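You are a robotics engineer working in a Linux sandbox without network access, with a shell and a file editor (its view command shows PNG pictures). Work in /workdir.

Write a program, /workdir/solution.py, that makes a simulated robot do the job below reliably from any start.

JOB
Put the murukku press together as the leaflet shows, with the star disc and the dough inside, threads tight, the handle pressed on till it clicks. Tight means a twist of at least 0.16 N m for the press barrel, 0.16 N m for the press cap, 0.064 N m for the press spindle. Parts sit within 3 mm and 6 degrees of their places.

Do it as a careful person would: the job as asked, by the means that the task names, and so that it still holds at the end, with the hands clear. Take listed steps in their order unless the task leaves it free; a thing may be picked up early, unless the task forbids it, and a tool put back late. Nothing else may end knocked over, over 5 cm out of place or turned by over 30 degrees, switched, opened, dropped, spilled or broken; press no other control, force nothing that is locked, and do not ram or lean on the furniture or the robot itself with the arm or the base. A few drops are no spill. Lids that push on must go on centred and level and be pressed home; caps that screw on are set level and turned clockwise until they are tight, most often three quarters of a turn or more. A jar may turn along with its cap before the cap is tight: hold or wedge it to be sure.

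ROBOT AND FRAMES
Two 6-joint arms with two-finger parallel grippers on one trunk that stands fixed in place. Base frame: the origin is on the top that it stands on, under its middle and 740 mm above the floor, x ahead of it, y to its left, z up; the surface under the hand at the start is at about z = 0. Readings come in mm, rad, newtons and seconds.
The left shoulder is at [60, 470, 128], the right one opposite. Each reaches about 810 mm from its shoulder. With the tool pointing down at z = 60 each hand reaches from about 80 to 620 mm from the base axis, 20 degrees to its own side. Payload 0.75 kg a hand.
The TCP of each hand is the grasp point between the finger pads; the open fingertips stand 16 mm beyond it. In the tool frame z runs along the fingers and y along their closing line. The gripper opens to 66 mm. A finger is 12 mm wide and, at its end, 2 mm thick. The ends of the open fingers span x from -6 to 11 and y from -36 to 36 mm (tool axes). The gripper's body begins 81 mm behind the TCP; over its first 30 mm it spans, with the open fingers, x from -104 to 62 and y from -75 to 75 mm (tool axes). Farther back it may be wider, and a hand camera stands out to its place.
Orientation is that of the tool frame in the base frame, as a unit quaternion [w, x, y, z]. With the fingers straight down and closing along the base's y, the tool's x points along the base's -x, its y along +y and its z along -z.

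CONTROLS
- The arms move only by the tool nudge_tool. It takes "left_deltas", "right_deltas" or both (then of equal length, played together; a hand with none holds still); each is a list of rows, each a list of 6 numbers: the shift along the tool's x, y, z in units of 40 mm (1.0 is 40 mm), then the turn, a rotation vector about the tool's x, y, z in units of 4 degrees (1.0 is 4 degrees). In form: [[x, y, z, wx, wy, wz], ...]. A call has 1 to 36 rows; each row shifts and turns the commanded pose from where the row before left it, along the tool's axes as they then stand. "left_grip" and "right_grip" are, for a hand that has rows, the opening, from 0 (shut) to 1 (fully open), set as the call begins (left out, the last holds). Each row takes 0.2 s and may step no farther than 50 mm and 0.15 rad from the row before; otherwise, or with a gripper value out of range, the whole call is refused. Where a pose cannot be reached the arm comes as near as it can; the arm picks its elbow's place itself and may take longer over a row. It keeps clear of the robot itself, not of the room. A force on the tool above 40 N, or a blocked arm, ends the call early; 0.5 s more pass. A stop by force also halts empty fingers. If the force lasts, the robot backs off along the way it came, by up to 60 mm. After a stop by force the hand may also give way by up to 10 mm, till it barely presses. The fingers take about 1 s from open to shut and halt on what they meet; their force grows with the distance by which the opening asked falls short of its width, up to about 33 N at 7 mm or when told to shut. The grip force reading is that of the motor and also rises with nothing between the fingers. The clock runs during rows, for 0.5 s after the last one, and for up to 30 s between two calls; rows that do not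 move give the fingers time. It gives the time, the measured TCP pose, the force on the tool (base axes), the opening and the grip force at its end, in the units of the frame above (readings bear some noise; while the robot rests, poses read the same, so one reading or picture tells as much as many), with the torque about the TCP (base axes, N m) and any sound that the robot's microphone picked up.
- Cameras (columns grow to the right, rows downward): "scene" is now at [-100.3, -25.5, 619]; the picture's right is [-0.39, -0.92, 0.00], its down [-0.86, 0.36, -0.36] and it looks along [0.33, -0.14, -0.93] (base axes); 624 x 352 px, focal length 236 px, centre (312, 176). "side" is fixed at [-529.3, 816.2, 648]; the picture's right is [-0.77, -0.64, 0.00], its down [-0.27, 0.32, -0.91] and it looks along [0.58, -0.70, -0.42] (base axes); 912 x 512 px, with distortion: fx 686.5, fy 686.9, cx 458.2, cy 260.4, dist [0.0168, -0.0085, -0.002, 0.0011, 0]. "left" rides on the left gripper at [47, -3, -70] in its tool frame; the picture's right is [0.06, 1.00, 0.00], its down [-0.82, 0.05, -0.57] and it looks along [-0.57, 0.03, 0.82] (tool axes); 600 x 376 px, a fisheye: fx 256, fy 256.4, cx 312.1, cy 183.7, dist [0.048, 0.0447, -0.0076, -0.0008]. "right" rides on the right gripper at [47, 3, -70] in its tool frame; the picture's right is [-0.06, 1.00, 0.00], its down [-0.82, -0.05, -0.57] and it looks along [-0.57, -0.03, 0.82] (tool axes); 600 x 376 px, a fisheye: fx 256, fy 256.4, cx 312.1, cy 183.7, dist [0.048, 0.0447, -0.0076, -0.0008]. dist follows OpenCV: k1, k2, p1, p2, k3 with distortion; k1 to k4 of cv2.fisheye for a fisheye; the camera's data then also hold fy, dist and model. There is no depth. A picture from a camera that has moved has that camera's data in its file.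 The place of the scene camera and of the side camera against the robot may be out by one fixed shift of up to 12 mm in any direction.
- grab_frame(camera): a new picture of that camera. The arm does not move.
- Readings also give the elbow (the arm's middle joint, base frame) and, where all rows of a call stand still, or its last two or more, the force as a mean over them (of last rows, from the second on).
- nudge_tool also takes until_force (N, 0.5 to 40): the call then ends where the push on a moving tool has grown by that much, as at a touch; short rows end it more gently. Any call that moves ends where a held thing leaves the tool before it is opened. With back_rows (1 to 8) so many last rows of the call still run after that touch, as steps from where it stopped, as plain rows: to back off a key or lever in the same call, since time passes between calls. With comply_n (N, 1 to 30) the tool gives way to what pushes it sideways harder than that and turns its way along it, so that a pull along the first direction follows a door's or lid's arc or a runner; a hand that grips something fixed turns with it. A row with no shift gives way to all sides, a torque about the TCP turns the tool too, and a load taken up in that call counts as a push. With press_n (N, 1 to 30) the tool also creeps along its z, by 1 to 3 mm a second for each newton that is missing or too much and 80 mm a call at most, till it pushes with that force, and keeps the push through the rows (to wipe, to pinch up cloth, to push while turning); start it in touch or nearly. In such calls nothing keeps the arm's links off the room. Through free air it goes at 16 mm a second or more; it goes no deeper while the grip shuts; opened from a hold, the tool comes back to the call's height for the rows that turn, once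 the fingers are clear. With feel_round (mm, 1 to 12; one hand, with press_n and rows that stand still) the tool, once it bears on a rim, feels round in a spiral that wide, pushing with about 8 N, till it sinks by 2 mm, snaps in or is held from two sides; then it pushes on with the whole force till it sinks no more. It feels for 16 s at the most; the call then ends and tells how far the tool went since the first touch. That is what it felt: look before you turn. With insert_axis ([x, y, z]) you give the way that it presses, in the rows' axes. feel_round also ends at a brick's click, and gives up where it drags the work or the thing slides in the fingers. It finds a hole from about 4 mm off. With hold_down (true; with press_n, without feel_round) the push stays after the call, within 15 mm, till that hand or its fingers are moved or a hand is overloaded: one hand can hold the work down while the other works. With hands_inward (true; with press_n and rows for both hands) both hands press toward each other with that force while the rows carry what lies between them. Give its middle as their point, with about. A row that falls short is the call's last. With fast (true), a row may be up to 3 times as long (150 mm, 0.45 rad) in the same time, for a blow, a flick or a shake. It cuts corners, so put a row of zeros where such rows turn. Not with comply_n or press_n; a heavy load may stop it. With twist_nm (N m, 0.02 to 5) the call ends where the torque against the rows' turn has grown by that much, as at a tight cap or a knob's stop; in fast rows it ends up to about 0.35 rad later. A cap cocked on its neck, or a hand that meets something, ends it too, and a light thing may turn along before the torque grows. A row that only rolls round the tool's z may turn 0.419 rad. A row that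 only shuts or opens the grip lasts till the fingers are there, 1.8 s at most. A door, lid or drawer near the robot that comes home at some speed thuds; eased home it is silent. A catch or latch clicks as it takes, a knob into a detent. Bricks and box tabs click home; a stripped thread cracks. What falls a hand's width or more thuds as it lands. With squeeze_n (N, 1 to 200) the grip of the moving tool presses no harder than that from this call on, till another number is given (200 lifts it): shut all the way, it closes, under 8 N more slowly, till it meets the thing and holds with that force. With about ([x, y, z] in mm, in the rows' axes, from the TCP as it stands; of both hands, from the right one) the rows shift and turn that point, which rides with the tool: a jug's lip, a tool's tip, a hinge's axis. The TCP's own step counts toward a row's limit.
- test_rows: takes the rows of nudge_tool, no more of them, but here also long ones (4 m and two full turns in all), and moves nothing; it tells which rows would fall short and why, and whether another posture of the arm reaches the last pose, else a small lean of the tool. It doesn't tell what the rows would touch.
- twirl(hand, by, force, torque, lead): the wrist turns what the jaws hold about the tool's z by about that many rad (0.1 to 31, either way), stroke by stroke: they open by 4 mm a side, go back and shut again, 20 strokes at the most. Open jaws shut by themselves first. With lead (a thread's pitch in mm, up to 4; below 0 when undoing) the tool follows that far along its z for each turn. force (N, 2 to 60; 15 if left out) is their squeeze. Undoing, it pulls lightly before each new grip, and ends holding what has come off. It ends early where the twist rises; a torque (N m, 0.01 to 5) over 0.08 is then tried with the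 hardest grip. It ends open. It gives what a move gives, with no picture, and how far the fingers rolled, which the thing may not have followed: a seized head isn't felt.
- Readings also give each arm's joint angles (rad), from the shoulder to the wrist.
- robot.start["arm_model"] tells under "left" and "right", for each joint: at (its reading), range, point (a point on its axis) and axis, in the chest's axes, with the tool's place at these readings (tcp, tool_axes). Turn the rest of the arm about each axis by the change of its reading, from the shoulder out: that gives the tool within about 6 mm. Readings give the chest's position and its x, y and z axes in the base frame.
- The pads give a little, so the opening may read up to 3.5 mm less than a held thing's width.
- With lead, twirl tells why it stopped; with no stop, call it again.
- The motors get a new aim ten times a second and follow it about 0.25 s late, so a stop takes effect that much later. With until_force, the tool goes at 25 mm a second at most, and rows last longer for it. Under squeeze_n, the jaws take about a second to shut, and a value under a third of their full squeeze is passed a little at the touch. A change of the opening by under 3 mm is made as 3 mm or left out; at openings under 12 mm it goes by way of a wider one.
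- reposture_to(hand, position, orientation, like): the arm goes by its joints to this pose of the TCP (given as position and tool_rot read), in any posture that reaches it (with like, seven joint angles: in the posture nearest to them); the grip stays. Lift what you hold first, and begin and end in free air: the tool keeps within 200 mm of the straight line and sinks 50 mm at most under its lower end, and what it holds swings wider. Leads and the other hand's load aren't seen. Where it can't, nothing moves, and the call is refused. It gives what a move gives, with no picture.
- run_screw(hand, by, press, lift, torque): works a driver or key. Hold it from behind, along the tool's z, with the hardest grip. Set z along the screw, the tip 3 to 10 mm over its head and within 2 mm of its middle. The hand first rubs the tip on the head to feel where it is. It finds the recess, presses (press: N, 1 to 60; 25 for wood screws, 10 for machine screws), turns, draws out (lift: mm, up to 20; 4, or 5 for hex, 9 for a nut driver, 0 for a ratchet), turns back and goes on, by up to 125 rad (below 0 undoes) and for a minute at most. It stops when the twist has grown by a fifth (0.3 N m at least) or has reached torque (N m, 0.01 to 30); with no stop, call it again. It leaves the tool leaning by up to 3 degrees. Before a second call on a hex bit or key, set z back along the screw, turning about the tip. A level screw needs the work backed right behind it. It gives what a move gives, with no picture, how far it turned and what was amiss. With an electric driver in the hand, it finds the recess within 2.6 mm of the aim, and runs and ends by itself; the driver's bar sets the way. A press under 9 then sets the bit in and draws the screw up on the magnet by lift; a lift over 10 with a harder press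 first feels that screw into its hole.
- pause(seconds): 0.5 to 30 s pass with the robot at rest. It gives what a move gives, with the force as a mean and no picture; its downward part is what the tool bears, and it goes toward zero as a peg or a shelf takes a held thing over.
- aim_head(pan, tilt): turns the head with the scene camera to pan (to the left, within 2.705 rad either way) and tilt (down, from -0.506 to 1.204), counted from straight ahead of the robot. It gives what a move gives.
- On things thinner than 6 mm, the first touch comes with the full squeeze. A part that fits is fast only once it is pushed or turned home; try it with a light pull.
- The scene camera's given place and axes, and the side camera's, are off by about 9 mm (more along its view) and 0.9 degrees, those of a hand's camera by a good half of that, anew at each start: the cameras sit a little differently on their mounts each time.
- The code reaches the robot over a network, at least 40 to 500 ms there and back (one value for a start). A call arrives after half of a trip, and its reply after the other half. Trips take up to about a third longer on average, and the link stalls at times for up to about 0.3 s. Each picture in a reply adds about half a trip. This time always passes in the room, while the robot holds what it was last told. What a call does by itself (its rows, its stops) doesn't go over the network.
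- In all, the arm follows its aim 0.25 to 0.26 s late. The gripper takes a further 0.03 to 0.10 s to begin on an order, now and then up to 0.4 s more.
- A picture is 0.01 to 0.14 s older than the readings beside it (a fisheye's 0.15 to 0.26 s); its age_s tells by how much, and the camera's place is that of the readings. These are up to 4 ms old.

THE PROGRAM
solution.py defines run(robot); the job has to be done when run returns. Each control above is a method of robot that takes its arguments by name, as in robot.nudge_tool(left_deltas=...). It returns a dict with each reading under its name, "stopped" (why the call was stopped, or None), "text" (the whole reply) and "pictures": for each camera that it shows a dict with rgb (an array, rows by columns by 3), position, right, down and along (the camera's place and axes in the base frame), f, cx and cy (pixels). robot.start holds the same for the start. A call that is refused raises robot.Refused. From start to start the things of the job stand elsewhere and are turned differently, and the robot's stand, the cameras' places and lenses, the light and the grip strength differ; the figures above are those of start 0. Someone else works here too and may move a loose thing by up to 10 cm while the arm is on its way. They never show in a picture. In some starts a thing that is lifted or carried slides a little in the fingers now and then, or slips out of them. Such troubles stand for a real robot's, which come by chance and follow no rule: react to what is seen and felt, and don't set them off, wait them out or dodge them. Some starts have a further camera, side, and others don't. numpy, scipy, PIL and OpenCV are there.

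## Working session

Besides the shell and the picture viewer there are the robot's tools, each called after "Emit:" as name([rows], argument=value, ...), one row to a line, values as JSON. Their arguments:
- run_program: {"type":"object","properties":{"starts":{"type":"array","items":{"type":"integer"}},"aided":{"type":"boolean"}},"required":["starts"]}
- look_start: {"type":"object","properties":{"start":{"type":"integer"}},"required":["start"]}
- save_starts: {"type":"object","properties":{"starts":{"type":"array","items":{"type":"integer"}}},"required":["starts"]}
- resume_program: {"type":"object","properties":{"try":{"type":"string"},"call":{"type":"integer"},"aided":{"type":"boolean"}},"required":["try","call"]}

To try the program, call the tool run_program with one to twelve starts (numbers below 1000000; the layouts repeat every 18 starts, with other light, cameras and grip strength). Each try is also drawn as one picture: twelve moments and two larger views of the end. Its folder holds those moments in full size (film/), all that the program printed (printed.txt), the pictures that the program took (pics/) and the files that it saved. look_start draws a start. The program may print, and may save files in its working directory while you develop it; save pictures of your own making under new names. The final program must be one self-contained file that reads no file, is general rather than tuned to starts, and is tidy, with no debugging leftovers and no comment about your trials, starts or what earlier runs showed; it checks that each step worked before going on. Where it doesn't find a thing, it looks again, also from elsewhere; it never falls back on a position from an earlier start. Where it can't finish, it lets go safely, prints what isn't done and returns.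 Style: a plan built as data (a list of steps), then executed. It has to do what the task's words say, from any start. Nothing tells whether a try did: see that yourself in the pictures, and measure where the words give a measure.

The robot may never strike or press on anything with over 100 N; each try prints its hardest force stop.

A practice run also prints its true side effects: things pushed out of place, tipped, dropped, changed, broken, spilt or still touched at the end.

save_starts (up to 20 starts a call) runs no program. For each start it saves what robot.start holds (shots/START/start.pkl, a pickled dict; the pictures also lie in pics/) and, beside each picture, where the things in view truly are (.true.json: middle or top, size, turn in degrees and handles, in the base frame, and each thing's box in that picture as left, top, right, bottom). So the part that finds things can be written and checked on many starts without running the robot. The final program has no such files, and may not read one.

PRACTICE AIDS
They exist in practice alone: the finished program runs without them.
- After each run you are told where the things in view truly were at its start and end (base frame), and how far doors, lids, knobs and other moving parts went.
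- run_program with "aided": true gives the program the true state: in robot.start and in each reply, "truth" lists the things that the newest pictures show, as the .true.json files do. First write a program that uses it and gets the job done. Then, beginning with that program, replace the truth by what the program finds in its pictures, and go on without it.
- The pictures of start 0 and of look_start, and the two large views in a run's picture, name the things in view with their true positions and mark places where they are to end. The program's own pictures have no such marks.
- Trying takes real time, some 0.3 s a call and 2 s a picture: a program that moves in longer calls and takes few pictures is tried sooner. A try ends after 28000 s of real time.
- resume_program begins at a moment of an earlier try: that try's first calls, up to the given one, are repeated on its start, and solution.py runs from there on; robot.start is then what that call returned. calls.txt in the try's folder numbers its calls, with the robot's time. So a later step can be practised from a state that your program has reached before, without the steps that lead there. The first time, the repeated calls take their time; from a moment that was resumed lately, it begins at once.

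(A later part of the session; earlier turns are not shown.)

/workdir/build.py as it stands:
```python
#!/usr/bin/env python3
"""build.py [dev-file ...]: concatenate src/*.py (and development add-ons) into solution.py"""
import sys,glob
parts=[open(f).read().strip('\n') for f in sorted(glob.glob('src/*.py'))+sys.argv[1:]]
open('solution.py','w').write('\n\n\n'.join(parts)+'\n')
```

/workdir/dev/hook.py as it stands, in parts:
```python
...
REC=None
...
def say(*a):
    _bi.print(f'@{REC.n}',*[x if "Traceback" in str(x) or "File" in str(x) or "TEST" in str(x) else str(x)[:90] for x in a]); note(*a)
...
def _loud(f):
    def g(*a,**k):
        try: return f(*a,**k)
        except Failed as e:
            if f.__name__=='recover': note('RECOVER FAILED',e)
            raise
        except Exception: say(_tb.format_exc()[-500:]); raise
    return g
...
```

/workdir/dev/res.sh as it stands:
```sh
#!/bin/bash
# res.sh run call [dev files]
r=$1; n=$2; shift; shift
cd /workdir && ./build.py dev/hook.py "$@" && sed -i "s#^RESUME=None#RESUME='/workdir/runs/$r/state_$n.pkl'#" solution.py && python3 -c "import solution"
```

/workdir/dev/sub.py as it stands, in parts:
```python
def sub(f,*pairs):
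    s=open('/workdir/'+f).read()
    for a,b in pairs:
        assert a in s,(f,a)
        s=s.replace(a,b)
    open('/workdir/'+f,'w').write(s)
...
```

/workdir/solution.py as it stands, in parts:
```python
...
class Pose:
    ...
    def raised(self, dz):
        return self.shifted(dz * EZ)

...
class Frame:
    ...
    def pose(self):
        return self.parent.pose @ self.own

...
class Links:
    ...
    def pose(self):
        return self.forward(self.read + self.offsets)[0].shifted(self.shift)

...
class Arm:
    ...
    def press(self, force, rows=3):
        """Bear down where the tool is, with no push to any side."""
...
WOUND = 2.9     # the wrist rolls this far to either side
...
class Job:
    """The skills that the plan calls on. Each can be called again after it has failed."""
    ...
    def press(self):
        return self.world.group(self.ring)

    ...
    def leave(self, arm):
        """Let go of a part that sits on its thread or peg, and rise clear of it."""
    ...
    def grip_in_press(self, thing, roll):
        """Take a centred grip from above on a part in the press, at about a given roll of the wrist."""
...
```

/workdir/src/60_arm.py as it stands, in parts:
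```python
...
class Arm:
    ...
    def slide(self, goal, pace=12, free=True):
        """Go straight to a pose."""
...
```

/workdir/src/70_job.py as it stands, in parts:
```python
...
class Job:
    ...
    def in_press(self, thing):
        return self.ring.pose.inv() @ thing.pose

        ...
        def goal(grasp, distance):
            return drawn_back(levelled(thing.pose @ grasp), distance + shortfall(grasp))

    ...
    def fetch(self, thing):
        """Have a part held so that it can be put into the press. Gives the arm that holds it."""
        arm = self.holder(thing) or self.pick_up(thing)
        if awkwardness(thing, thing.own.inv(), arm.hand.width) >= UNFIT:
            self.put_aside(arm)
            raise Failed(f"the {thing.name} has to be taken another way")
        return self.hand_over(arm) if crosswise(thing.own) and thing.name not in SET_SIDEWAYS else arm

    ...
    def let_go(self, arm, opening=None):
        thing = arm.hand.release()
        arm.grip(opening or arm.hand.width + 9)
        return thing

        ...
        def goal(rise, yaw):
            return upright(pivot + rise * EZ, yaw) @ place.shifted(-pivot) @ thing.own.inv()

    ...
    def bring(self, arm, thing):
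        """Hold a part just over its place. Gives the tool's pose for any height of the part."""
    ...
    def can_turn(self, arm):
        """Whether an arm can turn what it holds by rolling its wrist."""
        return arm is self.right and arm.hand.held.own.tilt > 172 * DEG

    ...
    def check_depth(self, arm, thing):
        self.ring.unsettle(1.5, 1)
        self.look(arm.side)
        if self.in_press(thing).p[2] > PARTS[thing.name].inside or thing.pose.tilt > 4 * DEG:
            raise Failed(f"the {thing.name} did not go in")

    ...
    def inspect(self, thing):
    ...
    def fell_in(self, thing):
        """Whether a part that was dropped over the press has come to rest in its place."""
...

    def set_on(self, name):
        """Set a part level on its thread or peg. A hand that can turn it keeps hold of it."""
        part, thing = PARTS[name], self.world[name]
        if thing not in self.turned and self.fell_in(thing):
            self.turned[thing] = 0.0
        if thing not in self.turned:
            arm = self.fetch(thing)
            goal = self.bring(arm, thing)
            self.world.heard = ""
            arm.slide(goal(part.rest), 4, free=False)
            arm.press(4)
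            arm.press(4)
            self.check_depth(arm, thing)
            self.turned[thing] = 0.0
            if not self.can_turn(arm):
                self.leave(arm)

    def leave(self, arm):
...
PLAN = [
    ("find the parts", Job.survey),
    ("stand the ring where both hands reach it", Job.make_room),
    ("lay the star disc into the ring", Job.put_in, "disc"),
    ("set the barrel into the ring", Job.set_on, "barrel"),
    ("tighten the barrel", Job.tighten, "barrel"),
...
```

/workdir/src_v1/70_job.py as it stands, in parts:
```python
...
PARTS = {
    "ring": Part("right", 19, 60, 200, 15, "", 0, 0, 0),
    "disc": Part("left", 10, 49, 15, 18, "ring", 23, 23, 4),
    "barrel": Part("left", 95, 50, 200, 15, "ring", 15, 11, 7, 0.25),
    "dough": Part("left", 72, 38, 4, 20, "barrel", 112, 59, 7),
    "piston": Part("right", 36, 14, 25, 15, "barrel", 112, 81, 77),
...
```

```bash
cd /workdir && grep -E ">>>|DD" runs/076_start1004/calls.log | head -8 | cut -c1-150; cat > dev/c1.py <<'EOF'
def _probe(self):
    thing=self.world['cap']; arm=self.fetch(thing); goal=self.bring(arm,thing); T=REC.truth
    def tell(h):
        self.robot.grab_frame(camera='scene'); self.robot.grab_frame(camera='right')
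        say('TEST',h,'%.1f'%self.in_press(thing).p[2],*[f"{n[:4]}@{T[n][0]}{T[n][1]['centre']}t{T[n][1]['tilt']}" for n in ('cap','ring','dough') if n in T])
    tell(0); arm.slide(goal(110),3,free=False); tell(110)
    self.let_go(arm,66); tell('let go')
PLAN[8:]=[("set the cap onto the barrel",_loud(_probe))]
ATTEMPTS=1
EOF
dev/res.sh 071_start1004 263 dev/c1.py
```

```text
>>> @263 STEP set the cap onto the barrel t=0 cpu=0
>>> @278 pick_up cap est[ 192.  -159.9   57.8] t0.5 y73 turned=0.00 | cap@278 [31, -232] yaw-127 z58 t0 ring@278 [129, -2] yaw-73 z0 t0
>>> @278 fetch cap est[ 192.  -159.9   57.8] t0.5 y73 turned=0.00 | cap@278 [31, -232] yaw-127 z58 t0 ring@278 [129, -2] yaw-73 z0 t0
>>> @287 bring cap est[ -0.6   0.2 114. ] t0.2 y178 turned=0.00 | cap@287 [129, -2] yaw-23 z114 t0 ring@287 [129, -2] yaw-73 z0 t0
>>> @289 .py", line 2799, in tell
>>> @289 set the cap onto the barrel: 'dough'
>>> @292 fetch cap est[  2.   -0.9 141.8] t1.1 y178 turned=0.00 | cap@292 [129, -5] yaw-22 z141 t1 ring@292 [129, -2] yaw-73 z0 t0
>>> @301 bring cap est[  0.3   0.  115.8] t0.2 y148 turned=0.00 | cap@301 [129, -2] yaw-52 z116 t0 ring@301 [129, -2] yaw-73 z0 t0
```

Emit:
resume_program(try="071_start1004", call=263, aided=true)

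```text
start 1004: the program ran to its end; ended at 591 s after 34 calls; force stops 0; side effects: none; picture: runs/077_start1004/film.png
truly, at the start (base frame, mm): press foot ring middle [143.0, 78.0, 12.0], turned -75.0 degrees; star disc middle [29.0, 229.0, 28.0], turned -87.0 degrees; roll of dough middle [230.0, 351.0, 40.0], turned -105.0 degrees; press piston middle [20.0, -100.0, 16.0], turned -65.0 degrees; press barrel middle [222.0, 223.0, 53.0], turned -67.0 degrees; press cap middle [31.0, -232.0, 13.0], turned -127.0 degrees; press spindle middle [145.0, -99.0, 63.0], turned -94.0 degrees; press handle middle [137.0, -214.0, 28.0], turned -94.0 degrees; murukku press leaflet middle [426.0, -80.0, 133.0], turned -107.0 degrees; steel saucer middle [230.0, 351.0, 6.0], turned -105.0 degrees; spindle holder middle [139.0, -174.0, 19.0], turned -94.0 degrees; ribbon disc middle [34.0, 146.0, 28.0], turned -87.0 degrees; fine-hole disc middle [25.0, 312.0, 28.0], turned -87.0 degrees; disc holder middle [29.0, 229.0, 13.0], turned -87.0 degrees
truly, at the end (base frame, mm): press foot ring middle [129.0, -2.0, 12.0], turned -73.0 degrees; press piston middle [130.0, -2.0, 93.0], turned -62.0 degrees; press barrel middle [129.0, -2.0, 60.0], turned -90.0 degrees; press cap middle [129.0, -2.0, 119.0], turned -20.0 degrees; press spindle middle [145.0, -99.0, 63.0], turned -94.0 degrees; press handle middle [137.0, -214.0, 28.0], turned -94.0 degrees; ribbon disc middle [34.0, 146.0, 28.0], turned -87.0 degrees; spindle holder middle [139.0, -174.0, 19.0], turned -94.0 degrees; fine-hole disc middle [25.0, 312.0, 28.0], turned -87.0 degrees; steel saucer middle [230.0, 351.0, 6.0], turned -105.0 degrees; disc holder middle [29.0, 229.0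, 13.0], turned -87.0 degrees; murukku press leaflet middle [426.0, -80.0, 133.0], turned -107.0 degrees
@290 TEST 0 115.5 cap@290[129.0, -2.0, 129.0]t0 ring@290[129.0, -2.0, 12.0]t0
@293 TEST 110 109.9 cap@293[130.0, -3.0, 123.0]t1 ring@293[129.0, -2.0, 12.0]t0
@297 TEST let go 109.3 cap@297[129.0, -2.0, 119.0]t0 ring@297[129.0, -2.0, 12.0]t0
```

```bash
cd /workdir && ls runs/071_start1004/ | grep state | tr '\n' ' '; cat > dev/c1.py <<'EOF'
def _probe(self):
    thing=self.world['cap']; T=REC.truth
    def tell():
        self.robot.grab_frame(camera='scene')
        return ' '.join(n[0]+','.join(str(int(v)) for v in T[n][1]['centre'][:3 if n=='cap' else 2]) for n in ('cap','ring','dough') if n in T)+' |'
    for how in 'BBBAAA':
        arm=self.fetch(thing); goal=self.bring(arm,thing); o=[tell()]
        if how=='B':
            arm.slide(goal(110),3,free=False); self.turned[thing]=0; self.leave(arm); o.append(tell()); self.grip_in_press(thing,-WOUND*arm.clockwise+.6*arm.clockwise)
        else:
            arm.slide(goal(106),4,free=False); o.append(tell())
        arm.press(4); o.append(tell()); arm.press(0); say('TEST',how,*o)
        self.turned.pop(thing,0); arm.slide(arm.hand.pose.raised(18),4,free=False)
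PLAN[8:]=[("set the cap onto the barrel",_loud(_probe))]
PLAN[7:7]=[(PLAN[7][0],Job.dough_offset)]
ATTEMPTS=1
EOF
dev/res.sh 071_start1004 $(grep "STEP put the piston" runs/071_start1004/calls.log | sed -E 's/>>> @([0-9]+).*/\1/') dev/c1.py; grep ^RESUME solution.py
```

```text
state_0.pkl state_114.pkl state_12.pkl state_172.pkl state_208.pkl state_226.pkl state_263.pkl state_291.pkl state_341.pkl state_372.pkl state_41.pkl state_428.pkl state_455.pkl state_464.pkl state_80.pkl RESUME='/workdir/runs/071_start1004/state_226.pkl'
```

Emit:
resume_program(try="071_start1004", call=226, aided=true)

```text
start 1004: the program ran to its end; ended at 768 s after 185 calls; force stops 0; side effects: mp cap is still touched; picture: runs/078_start1004/film.png
truly, at the start (base frame, mm): press foot ring middle [143.0, 78.0, 12.0], turned -75.0 degrees; star disc middle [29.0, 229.0, 28.0], turned -87.0 degrees; roll of dough middle [230.0, 351.0, 40.0], turned -105.0 degrees; press piston middle [20.0, -100.0, 16.0], turned -65.0 degrees; press barrel middle [222.0, 223.0, 53.0], turned -67.0 degrees; press cap middle [31.0, -232.0, 13.0], turned -127.0 degrees; press spindle middle [145.0, -99.0, 63.0], turned -94.0 degrees; press handle middle [137.0, -214.0, 28.0], turned -94.0 degrees; murukku press leaflet middle [426.0, -80.0, 133.0], turned -107.0 degrees; steel saucer middle [230.0, 351.0, 6.0], turned -105.0 degrees; spindle holder middle [139.0, -174.0, 19.0], turned -94.0 degrees; ribbon disc middle [34.0, 146.0, 28.0], turned -87.0 degrees; fine-hole disc middle [25.0, 312.0, 28.0], turned -87.0 degrees; disc holder middle [29.0, 229.0, 13.0], turned -87.0 degrees
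truly, at the end (base frame, mm): press foot ring middle [131.0, -11.0, 12.0], turned -71.0 degrees; star disc middle [132.0, -10.0, 6.0], turned -57.0 degrees; roll of dough middle [133.0, -13.0, 42.0], turned -161.0 degrees; press piston middle [131.0, -11.0, 93.0], turned -66.0 degrees; press barrel middle [131.0, -11.0, 60.0], turned -88.0 degrees; press cap middle [131.0, -11.0, 133.0], turned 73.0 degrees; press spindle middle [145.0, -105.0, 63.0], turned -94.0 degrees; press handle middle [137.0, -220.0, 28.0], turned -94.0 degrees; spindle holder middle [140.0, -180.0, 19.0], turned -94.0 degrees; ribbon disc middle [34.0, 146.0, 28.0], turned -87.0 degrees; fine-hole disc middle [25.0, 312.0, 28.0], turned -87.0 degrees; steel saucer middle [230.0, 351.0, 6.0], turned -105.0 degrees; disc holder middle [29.0, 229.0, 13.0], turned -87.0 degrees; murukku press leaflet middle [426.0, -80.0, 133.0], turned -107.0 degrees
@307 TEST B c130,-3,129 r129,-2 d129,-3 | c129,-2,119 r129,-2 d129,-3 | c129,-3,119 r129,-3 d130,-4 |
@336 TEST B c130,-5,130 r130,-5 d130,-6 | c131,-4,119 r131,-4 d131,-6 | c131,-4,119 r131,-4 d131,-6 |
@363 TEST B c131,-7,128 r131,-6 d131,-7 | c131,-6,119 r131,-6 d131,-7 | c131,-6,119 r131,-6 d131,-7 |
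@380 TEST A c131,-9,129 r132,-8 d134,-9 | c131,-8,119 r131,-8 d134,-9 | c131,-8,119 r131,-8 d134,-9 |
@395 TEST A c130,-10,129 r132,-9 d134,-10 | c132,-9,119 r132,-9 d134,-10 | c132,-9,119 r132,-9 d134,-10 |
@410 TEST A c131,-10,129 r132,-9 d134,-10 | c131,-10,120 r131,-10 d133,-12 | c131,-10,119 r131,-10 d133,-12 |
```

```bash
cd /workdir && python - <<'EOF'
exec(open('dev/sub.py').read())
sub('src/70_job.py',('''    def set_on(self, name):
        """Set a part level on its thread or peg. A hand that can turn it keeps hold of it."""
        part, thing = PARTS[name], self.world[name]
        if thing not in self.turned and self.fell_in(thing):
            self.turned[thing] = 0.0
        if thing not in self.turned:
            arm = self.fetch(thing)
            goal = self.bring(arm, thing)
            self.world.heard = ""
            arm.slide(goal(part.rest), 4, free=False)
            arm.press(4)
            arm.press(4)
            self.check_depth(arm, thing)
            self.turned[thing] = 0.0
            if not self.can_turn(arm):
                self.leave(arm)
''','''    def seat(self, arm, thing):
        """Lower a part till it bears on its thread or peg. A hand that can turn it keeps hold of it."""
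        goal = self.bring(arm, thing)
        self.world.heard = ""
        arm.slide(goal(PARTS[thing.name].rest), 4, free=False)
        arm.press(4)
        arm.press(4)
        self.check_depth(arm, thing)
        self.turned[thing] = 0.0
        if not self.can_turn(arm):
            self.leave(arm)

    def slip_over(self, arm, cap):
        """Let the cap go once it is over the barrel's end. Held as its thread takes, it would jolt the dough."""
        goal = self.bring(arm, cap)
        arm.slide(goal(PARTS["cap"].entry - 2), 3, free=False)
        self.turned[cap] = 0.0
        self.leave(arm)
        self.inspect(cap)

    def set_on(self, name):
        """Set a part level on its thread or peg."""
        thing = self.world[name]
        if thing not in self.turned and self.fell_in(thing):
            self.turned[thing] = 0.0
        if thing not in self.turned:
            lower = self.slip_over if name == "cap" else self.seat
            lower(self.fetch(thing), thing)
'''))
EOF
awk 'length>120' src/*.py; ./build.py dev/hook.py; python -c "import solution"
```

```text
(no output)
```

Emit:
run_program(starts=[1004,97,98,99,152,153], aided=true)

```text
start 1004: the program ran to its end; ended at 1551 s after 657 calls; force stops 0; side effects: none; picture: runs/079_start1004/film.png
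truly, at the start (base frame, mm): press foot ring middle [143.0, 78.0, 12.0], turned -75.0 degrees; star disc middle [29.0, 229.0, 28.0], turned -87.0 degrees; roll of dough middle [230.0, 351.0, 40.0], turned -105.0 degrees; press piston middle [20.0, -100.0, 16.0], turned -65.0 degrees; press barrel middle [222.0, 223.0, 53.0], turned -67.0 degrees; press cap middle [31.0, -232.0, 13.0], turned -127.0 degrees; press spindle middle [145.0, -99.0, 63.0], turned -94.0 degrees; press handle middle [137.0, -214.0, 28.0], turned -94.0 degrees; murukku press leaflet middle [426.0, -80.0, 133.0], turned -107.0 degrees; steel saucer middle [230.0, 351.0, 6.0], turned -105.0 degrees; spindle holder middle [139.0, -174.0, 19.0], turned -94.0 degrees; ribbon disc middle [34.0, 146.0, 28.0], turned -87.0 degrees; fine-hole disc middle [25.0, 312.0, 28.0], turned -87.0 degrees; disc holder middle [29.0, 229.0, 13.0], turned -87.0 degrees
truly, at the end (base frame, mm): press foot ring middle [119.0, 10.0, 12.0], turned -81.0 degrees; star disc middle [120.0, 11.0, 6.0], turned -36.0 degrees; roll of dough middle [235.0, 430.0, 26.0], turned 127.0 degrees; press piston middle [20.0, -100.0, 16.0], turned -65.0 degrees; press barrel middle [119.0, 10.0, 60.0], turned -113.0 degrees; press cap middle [31.0, -232.0, 13.0], turned -127.0 degrees; press spindle middle [145.0, -99.0, 63.0], turned -94.0 degrees; press handle middle [137.0, -214.0, 28.0], turned -94.0 degrees; steel saucer middle [230.0, 351.0, 6.0], turned -105.0 degrees; fine-hole disc middle [25.0, 312.0, 28.0], turned -87.0 degrees; spindle holder middle [139.0, -174.0, 19.0], turned -94.0 degrees; disc holder middle [29.0, 229.0, 13.0], turned -87.0 degrees; ribbon disc middle [34.0, 146.0, 28.0], turned -87.0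 degrees; murukku press leaflet middle [426.0, -80.0, 133.0], turned -107.0 degrees
@95 set the barrel into the ring: the barrel slipped out of the left hand
@183 set the barrel into the ring: the barrel is nowhere to be seen
@224 set the barrel into the ring: the barrel cannot be made out
@324 set the barrel into the ring: the barrel is nowhere to be seen
@410 set the barrel into the ring: the barrel cannot be made out
@533 put the dough into the barrel: the dough is not where it was
@544 put the dough into the barrel: the dough cannot be made out
@554 put the dough into the barrel: the dough is not where it was
@564 put the dough into the barrel: the dough cannot be made out
@574 put the dough into the barrel: the dough cannot be made out
@582 put the dough into the barrel: the dough cannot be made out
@592 put the dough into the barrel: the dough cannot be made out
@604 put the dough into the barrel: the dough cannot be made out
@617 put the dough into the barrel: the dough cannot be made out
@630 put the dough into the barrel: the dough cannot be made out
@645 put the dough into the barrel: the dough is not where it was
@655 put the dough into the barrel: the dough cannot be made out
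@657 Not done: put the dough into the barrel; have the dough stand in the middle; put the piston onto the

start 97: the program ran to its end; ended at 1204 s after 507 calls; force stops 0; side effects: none; picture: runs/079_start97/film.png
truly, at the start (base frame, mm): press foot ring middle [111.0, -32.0, 12.0], turned -115.0 degrees; star disc middle [-32.0, 216.0, 28.0], turned -100.0 degrees; roll of dough middle [272.0, 318.0, 40.0], turned -103.0 degrees; press piston middle [-9.0, -157.0, 16.0], turned -120.0 degrees; press barrel middle [80.0, 126.0, 53.0], turned -85.0 degrees; press cap middle [-4.0, -250.0, 13.0], turned -113.0 degrees; press spindle middle [123.0, -159.0, 63.0], turned -98.0 degrees; press handle middle [108.0, -273.0, 28.0], turned -98.0 degrees; murukku press leaflet middle [304.0, -102.0, 133.0], turned -90.0 degrees; steel saucer middle [272.0, 318.0, 6.0], turned -103.0 degrees; spindle holder middle [113.0, -233.0, 19.0], turned -98.0 degrees; fine-hole disc middle [-17.0, 297.0, 28.0], turned -100.0 degrees; disc holder middle [-32.0, 216.0, 13.0], turned -100.0 degrees; ribbon disc middle [-46.0, 134.0, 28.0], turned -100.0 degrees
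truly, at the end (base frame, mm): press foot ring middle [135.0, -4.0, 12.0], turned 112.0 degrees; star disc middle [135.0, -4.0, 6.0], turned -93.0 degrees; roll of dough middle [136.0, -3.0, 42.0], turned -150.0 degrees; press piston middle [135.0, -3.0, 93.0], turned -138.0 degrees; press barrel middle [135.0, -4.0, 60.0], turned -58.0 degrees; press cap middle [135.0, -4.0, 115.0], turned 25.0 degrees; press spindle middle [135.0, -4.0, 160.0], turned 57.0 degrees; press handle middle [135.0, -4.0, 214.0], turned -69.0 degrees; steel saucer middle [272.0, 318.0, 6.0], turned -103.0 degrees; spindle holder middle [113.0, -235.0, 19.0], turned -98.0 degrees; murukku press leaflet middle [304.0, -102.0, 133.0], turned -90.0 degrees; fine-hole disc middle [-17.0, 297.0, 28.0], turned -100.0 degrees; disc holder middle [-32.0, 216.0, 13.0], turned -100.0 degrees; ribbon disc middle [-46.0, 134.0, 28.0], turned -100.0 degrees
@20 stand the ring where both hands reach it: the ring is not where it was
@114 set the barrel into the ring: the barrel did not go in
@507 The press is assembled.

start 98: the program ran to its end; ended at 1274 s after 569 calls; force stops 0; side effects: none; picture: runs/079_start98/film.png
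truly, at the start (base frame, mm): press foot ring middle [114.0, -23.0, 12.0], turned -101.0 degrees; star disc middle [22.0, 217.0, 28.0], turned -116.0 degrees; roll of dough middle [224.0, 286.0, 40.0], turned -75.0 degrees; press piston middle [-17.0, -161.0, 16.0], turned -96.0 degrees; press barrel middle [229.0, 112.0, 53.0], turned -91.0 degrees; press cap middle [-8.0, -288.0, 13.0], turned -62.0 degrees; press spindle middle [259.0, -150.0, 63.0], turned -95.0 degrees; press handle middle [248.0, -265.0, 28.0], turned -95.0 degrees; murukku press leaflet middle [465.0, -5.0, 133.0], turned -102.0 degrees; steel saucer middle [224.0, 286.0, 6.0], turned -75.0 degrees; spindle holder middle [252.0, -225.0, 19.0], turned -95.0 degrees; fine-hole disc middle [59.0, 292.0, 28.0], turned -116.0 degrees; disc holder middle [22.0, 217.0, 13.0], turned -116.0 degrees; ribbon disc middle [-15.0, 143.0, 28.0], turned -116.0 degrees
truly, at the end (base frame, mm): press foot ring middle [111.0, -25.0, 12.0], turned -110.0 degrees; star disc middle [110.0, -25.0, 6.0], turned -69.0 degrees; roll of dough middle [111.0, -24.0, 42.0], turned -116.0 degrees; press piston middle [111.0, -25.0, 93.0], turned -114.0 degrees; press barrel middle [111.0, -25.0, 60.0], turned -117.0 degrees; press cap middle [111.0, -25.0, 115.0], turned -50.0 degrees; press spindle middle [111.0, -25.0, 160.0], turned 88.0 degrees; press handle middle [111.0, -25.0, 213.0], turned -110.0 degrees; steel saucer middle [224.0, 286.0, 6.0], turned -75.0 degrees; fine-hole disc middle [59.0, 292.0, 28.0], turned -116.0 degrees; spindle holder middle [251.0, -225.0, 19.0], turned -95.0 degrees; disc holder middle [22.0, 217.0, 13.0], turned -116.0 degrees; ribbon disc middle [-15.0, 143.0, 28.0],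 turned -116.0 degrees; murukku press leaflet middle [465.0, -5.0, 133.0], turned -102.0 degrees
@282 set the cap onto the barrel: the cap does not sit in its place
@569 The press is assembled.

start 99: the program ran to its end; ended at 1239 s after 515 calls; force stops 0; side effects: none; picture: runs/079_start99/film.png
truly, at the start (base frame, mm): press foot ring middle [176.0, -45.0, 12.0], turned -98.0 degrees; star disc middle [68.0, 202.0, 28.0], turned -91.0 degrees; roll of dough middle [203.0, 308.0, 40.0], turned -87.0 degrees; press piston middle [-10.0, -218.0, 16.0], turned -92.0 degrees; press barrel middle [213.0, 99.0, 53.0], turned -108.0 degrees; press cap middle [39.0, -300.0, 13.0], turned -60.0 degrees; press spindle middle [211.0, -174.0, 63.0], turned -100.0 degrees; press handle middle [190.0, -287.0, 28.0], turned -100.0 degrees; murukku press leaflet middle [445.0, 36.0, 133.0], turned -79.0 degrees; spindle holder middle [197.0, -248.0, 19.0], turned -100.0 degrees; steel saucer middle [203.0, 308.0, 6.0], turned -87.0 degrees; fine-hole disc middle [69.0, 285.0, 28.0], turned -91.0 degrees; ribbon disc middle [67.0, 119.0, 28.0], turned -91.0 degrees; disc holder middle [68.0, 202.0, 13.0], turned -91.0 degrees
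truly, at the end (base frame, mm): press foot ring middle [172.0, -24.0, 12.0], turned 91.0 degrees; star disc middle [171.0, -24.0, 6.0], turned -91.0 degrees; roll of dough middle [171.0, -25.0, 42.0], turned -128.0 degrees; press piston middle [172.0, -24.0, 93.0], turned -120.0 degrees; press barrel middle [172.0, -24.0, 60.0], turned -110.0 degrees; press cap middle [172.0, -24.0, 115.0], turned 96.0 degrees; press spindle middle [172.0, -24.0, 160.0], turned 81.0 degrees; press handle middle [172.0, -24.0, 214.0], turned -89.0 degrees; fine-hole disc middle [69.0, 285.0, 28.0], turned -91.0 degrees; steel saucer middle [203.0, 308.0, 6.0], turned -87.0 degrees; spindle holder middle [197.0, -249.0, 19.0], turned -100.0 degrees; disc holder middle [68.0, 202.0, 13.0], turned -91.0 degrees; ribbon disc middle [67.0, 119.0, 28.0], turned -91.0 degrees; murukku press leaflet middle [445.0, 36.0, 133.0], turned -79.0 degrees
@189 put the dough into the barrel: the dough slipped out of the left hand
@515 The press is assembled.

start 152: the program ran to its end; ended at 1001 s after 486 calls; force stops 0; side effects: none; picture: runs/079_start152/film.png
truly, at the start (base frame, mm): press foot ring middle [114.0, -23.0, 12.0], turned -101.0 degrees; star disc middle [22.0, 217.0, 28.0], turned -116.0 degrees; roll of dough middle [224.0, 286.0, 40.0], turned -75.0 degrees; press piston middle [-17.0, -161.0, 16.0], turned -96.0 degrees; press barrel middle [229.0, 112.0, 53.0], turned -91.0 degrees; press cap middle [-8.0, -288.0, 13.0], turned -62.0 degrees; press spindle middle [259.0, -150.0, 63.0], turned -95.0 degrees; press handle middle [248.0, -265.0, 28.0], turned -95.0 degrees; murukku press leaflet middle [465.0, -5.0, 133.0], turned -102.0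 degrees; spindle holder middle [252.0, -225.0, 19.0], turned -95.0 degrees; steel saucer middle [224.0, 286.0, 6.0], turned -75.0 degrees; fine-hole disc middle [59.0, 292.0, 28.0], turned -116.0 degrees; disc holder middle [22.0, 217.0, 13.0], turned -116.0 degrees
truly, at the end (base frame, mm): press foot ring middle [109.0, -19.0, 12.0], turned -116.0 degrees; star disc middle [109.0, -19.0, 6.0], turned -72.0 degrees; roll of dough middle [108.0, -20.0, 42.0], turned -119.0 degrees; press piston middle [109.0, -20.0, 93.0], turned -114.0 degrees; press barrel middle [109.0, -19.0, 60.0], turned -120.0 degrees; press cap middle [109.0, -19.0, 115.0], turned 78.0 degrees; press spindle middle [109.0, -19.0, 160.0], turned 89.0 degrees; press handle middle [109.0, -19.0, 214.0], turned -116.0 degrees; fine-hole disc middle [59.0, 292.0, 28.0], turned -116.0 degrees; steel saucer middle [224.0, 286.0, 6.0], turned -75.0 degrees; spindle holder middle [252.0, -225.0, 19.0], turned -95.0 degrees; disc holder middle [22.0, 217.0, 13.0], turned -116.0 degrees; ribbon disc middle [-15.0, 143.0, 28.0], turned -116.0 degrees; murukku press leaflet middle [465.0, -5.0, 133.0], turned -102.0 degrees
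@486 The press is assembled.

start 153: the program ran to its end; ended at 1207 s after 504 calls; force stops 0; side effects: none; picture: runs/079_start153/film.png
truly, at the start (base frame, mm): press foot ring middle [176.0, -45.0, 12.0], turned -98.0 degrees; star disc middle [68.0, 202.0, 28.0], turned -91.0 degrees; roll of dough middle [203.0, 308.0, 40.0], turned -87.0 degrees; press piston middle [-10.0, -218.0, 16.0], turned -92.0 degrees; press barrel middle [213.0, 99.0, 53.0], turned -108.0 degrees; press cap middle [39.0, -300.0, 13.0], turned -60.0 degrees; press spindle middle [211.0, -174.0, 63.0], turned -100.0 degrees; press handle middle [190.0, -287.0, 28.0], turned -100.0 degrees; murukku press leaflet middle [445.0, 36.0, 133.0], turned -79.0 degrees; spindle holder middle [198.0, -247.0, 19.0], turned -100.0 degrees; steel saucer middle [203.0, 308.0, 6.0], turned -87.0 degrees; fine-hole disc middle [69.0, 285.0, 28.0], turned -91.0 degrees; disc holder middle [68.0, 202.0, 13.0], turned -91.0 degrees; ribbon disc middle [67.0, 119.0, 28.0], turned -91.0 degrees
truly, at the end (base frame, mm): press foot ring middle [165.0, -28.0, 12.0], turned 74.0 degrees; star disc middle [165.0, -27.0, 6.0], turned -97.0 degrees; roll of dough middle [164.0, -28.0, 42.0], turned -107.0 degrees; press piston middle [165.0, -27.0, 93.0], turned -129.0 degrees; press barrel middle [165.0, -28.0, 60.0], turned -142.0 degrees; press cap middle [165.0, -28.0, 115.0], turned 89.0 degrees; press spindle middle [165.0, -28.0, 160.0], turned 43.0 degrees; press handle middle [165.0, -28.0, 214.0], turned -106.0 degrees; steel saucer middle [203.0, 308.0, 6.0], turned -87.0 degrees; spindle holder middle [197.0, -249.0, 19.0], turned -100.0 degrees; fine-hole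 disc middle [69.0, 285.0, 28.0], turned -91.0 degrees; disc holder middle [68.0, 202.0, 13.0], turned -91.0 degrees; ribbon disc middle [67.0, 119.0, 28.0], turned -91.0 degrees; murukku press leaflet middle [445.0, 36.0, 133.0], turned -79.0 degrees
@240 put the piston onto the dough: the piston is not where it was
@504 The press is assembled.
```

```bash
cd /workdir && ls && ls runs | tail -20 && cat runs/079_start1004/printed.txt | head -80
```

```text
__pycache__
build.py
dev
mont.py
pics
runs
sheet.py
shots
solution.py
src
src_v1
src_v10
src_v11
src_v2
src_v3
src_v4
src_v5
src_v6
src_v7
src_v8
src_v9
start0
v
070_start1001
070_start1002
070_start1003
070_start1004
070_start1005
071_start1004
071_start1005
072_start1005
073_start1005
074_start1005
075_start1004
076_start1004
077_start1004
078_start1004
079_start1004
079_start152
079_start153
079_start97
079_start98
079_start99
@95 set the barrel into the ring: the barrel slipped out of the left hand
@183 set the barrel into the ring: the barrel is nowhere to be seen
@224 set the barrel into the ring: the barrel cannot be made out
@324 set the barrel into the ring: the barrel is nowhere to be seen
@410 set the barrel into the ring: the barrel cannot be made out
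@533 put the dough into the barrel: the dough is not where it was
@544 put the dough into the barrel: the dough cannot be made out
@554 put the dough into the barrel: the dough is not where it was
@564 put the dough into the barrel: the dough cannot be made out
@574 put the dough into the barrel: the dough cannot be made out
@582 put the dough into the barrel: the dough cannot be made out
@592 put the dough into the barrel: the dough cannot be made out
@604 put the dough into the barrel: the dough cannot be made out
@617 put the dough into the barrel: the dough cannot be made out
@630 put the dough into the barrel: the dough cannot be made out
@645 put the dough into the barrel: the dough is not where it was
@655 put the dough into the barrel: the dough cannot be made out
@657 Not done: put the dough into the barrel; have the dough stand in the middle; put the piston onto the
```

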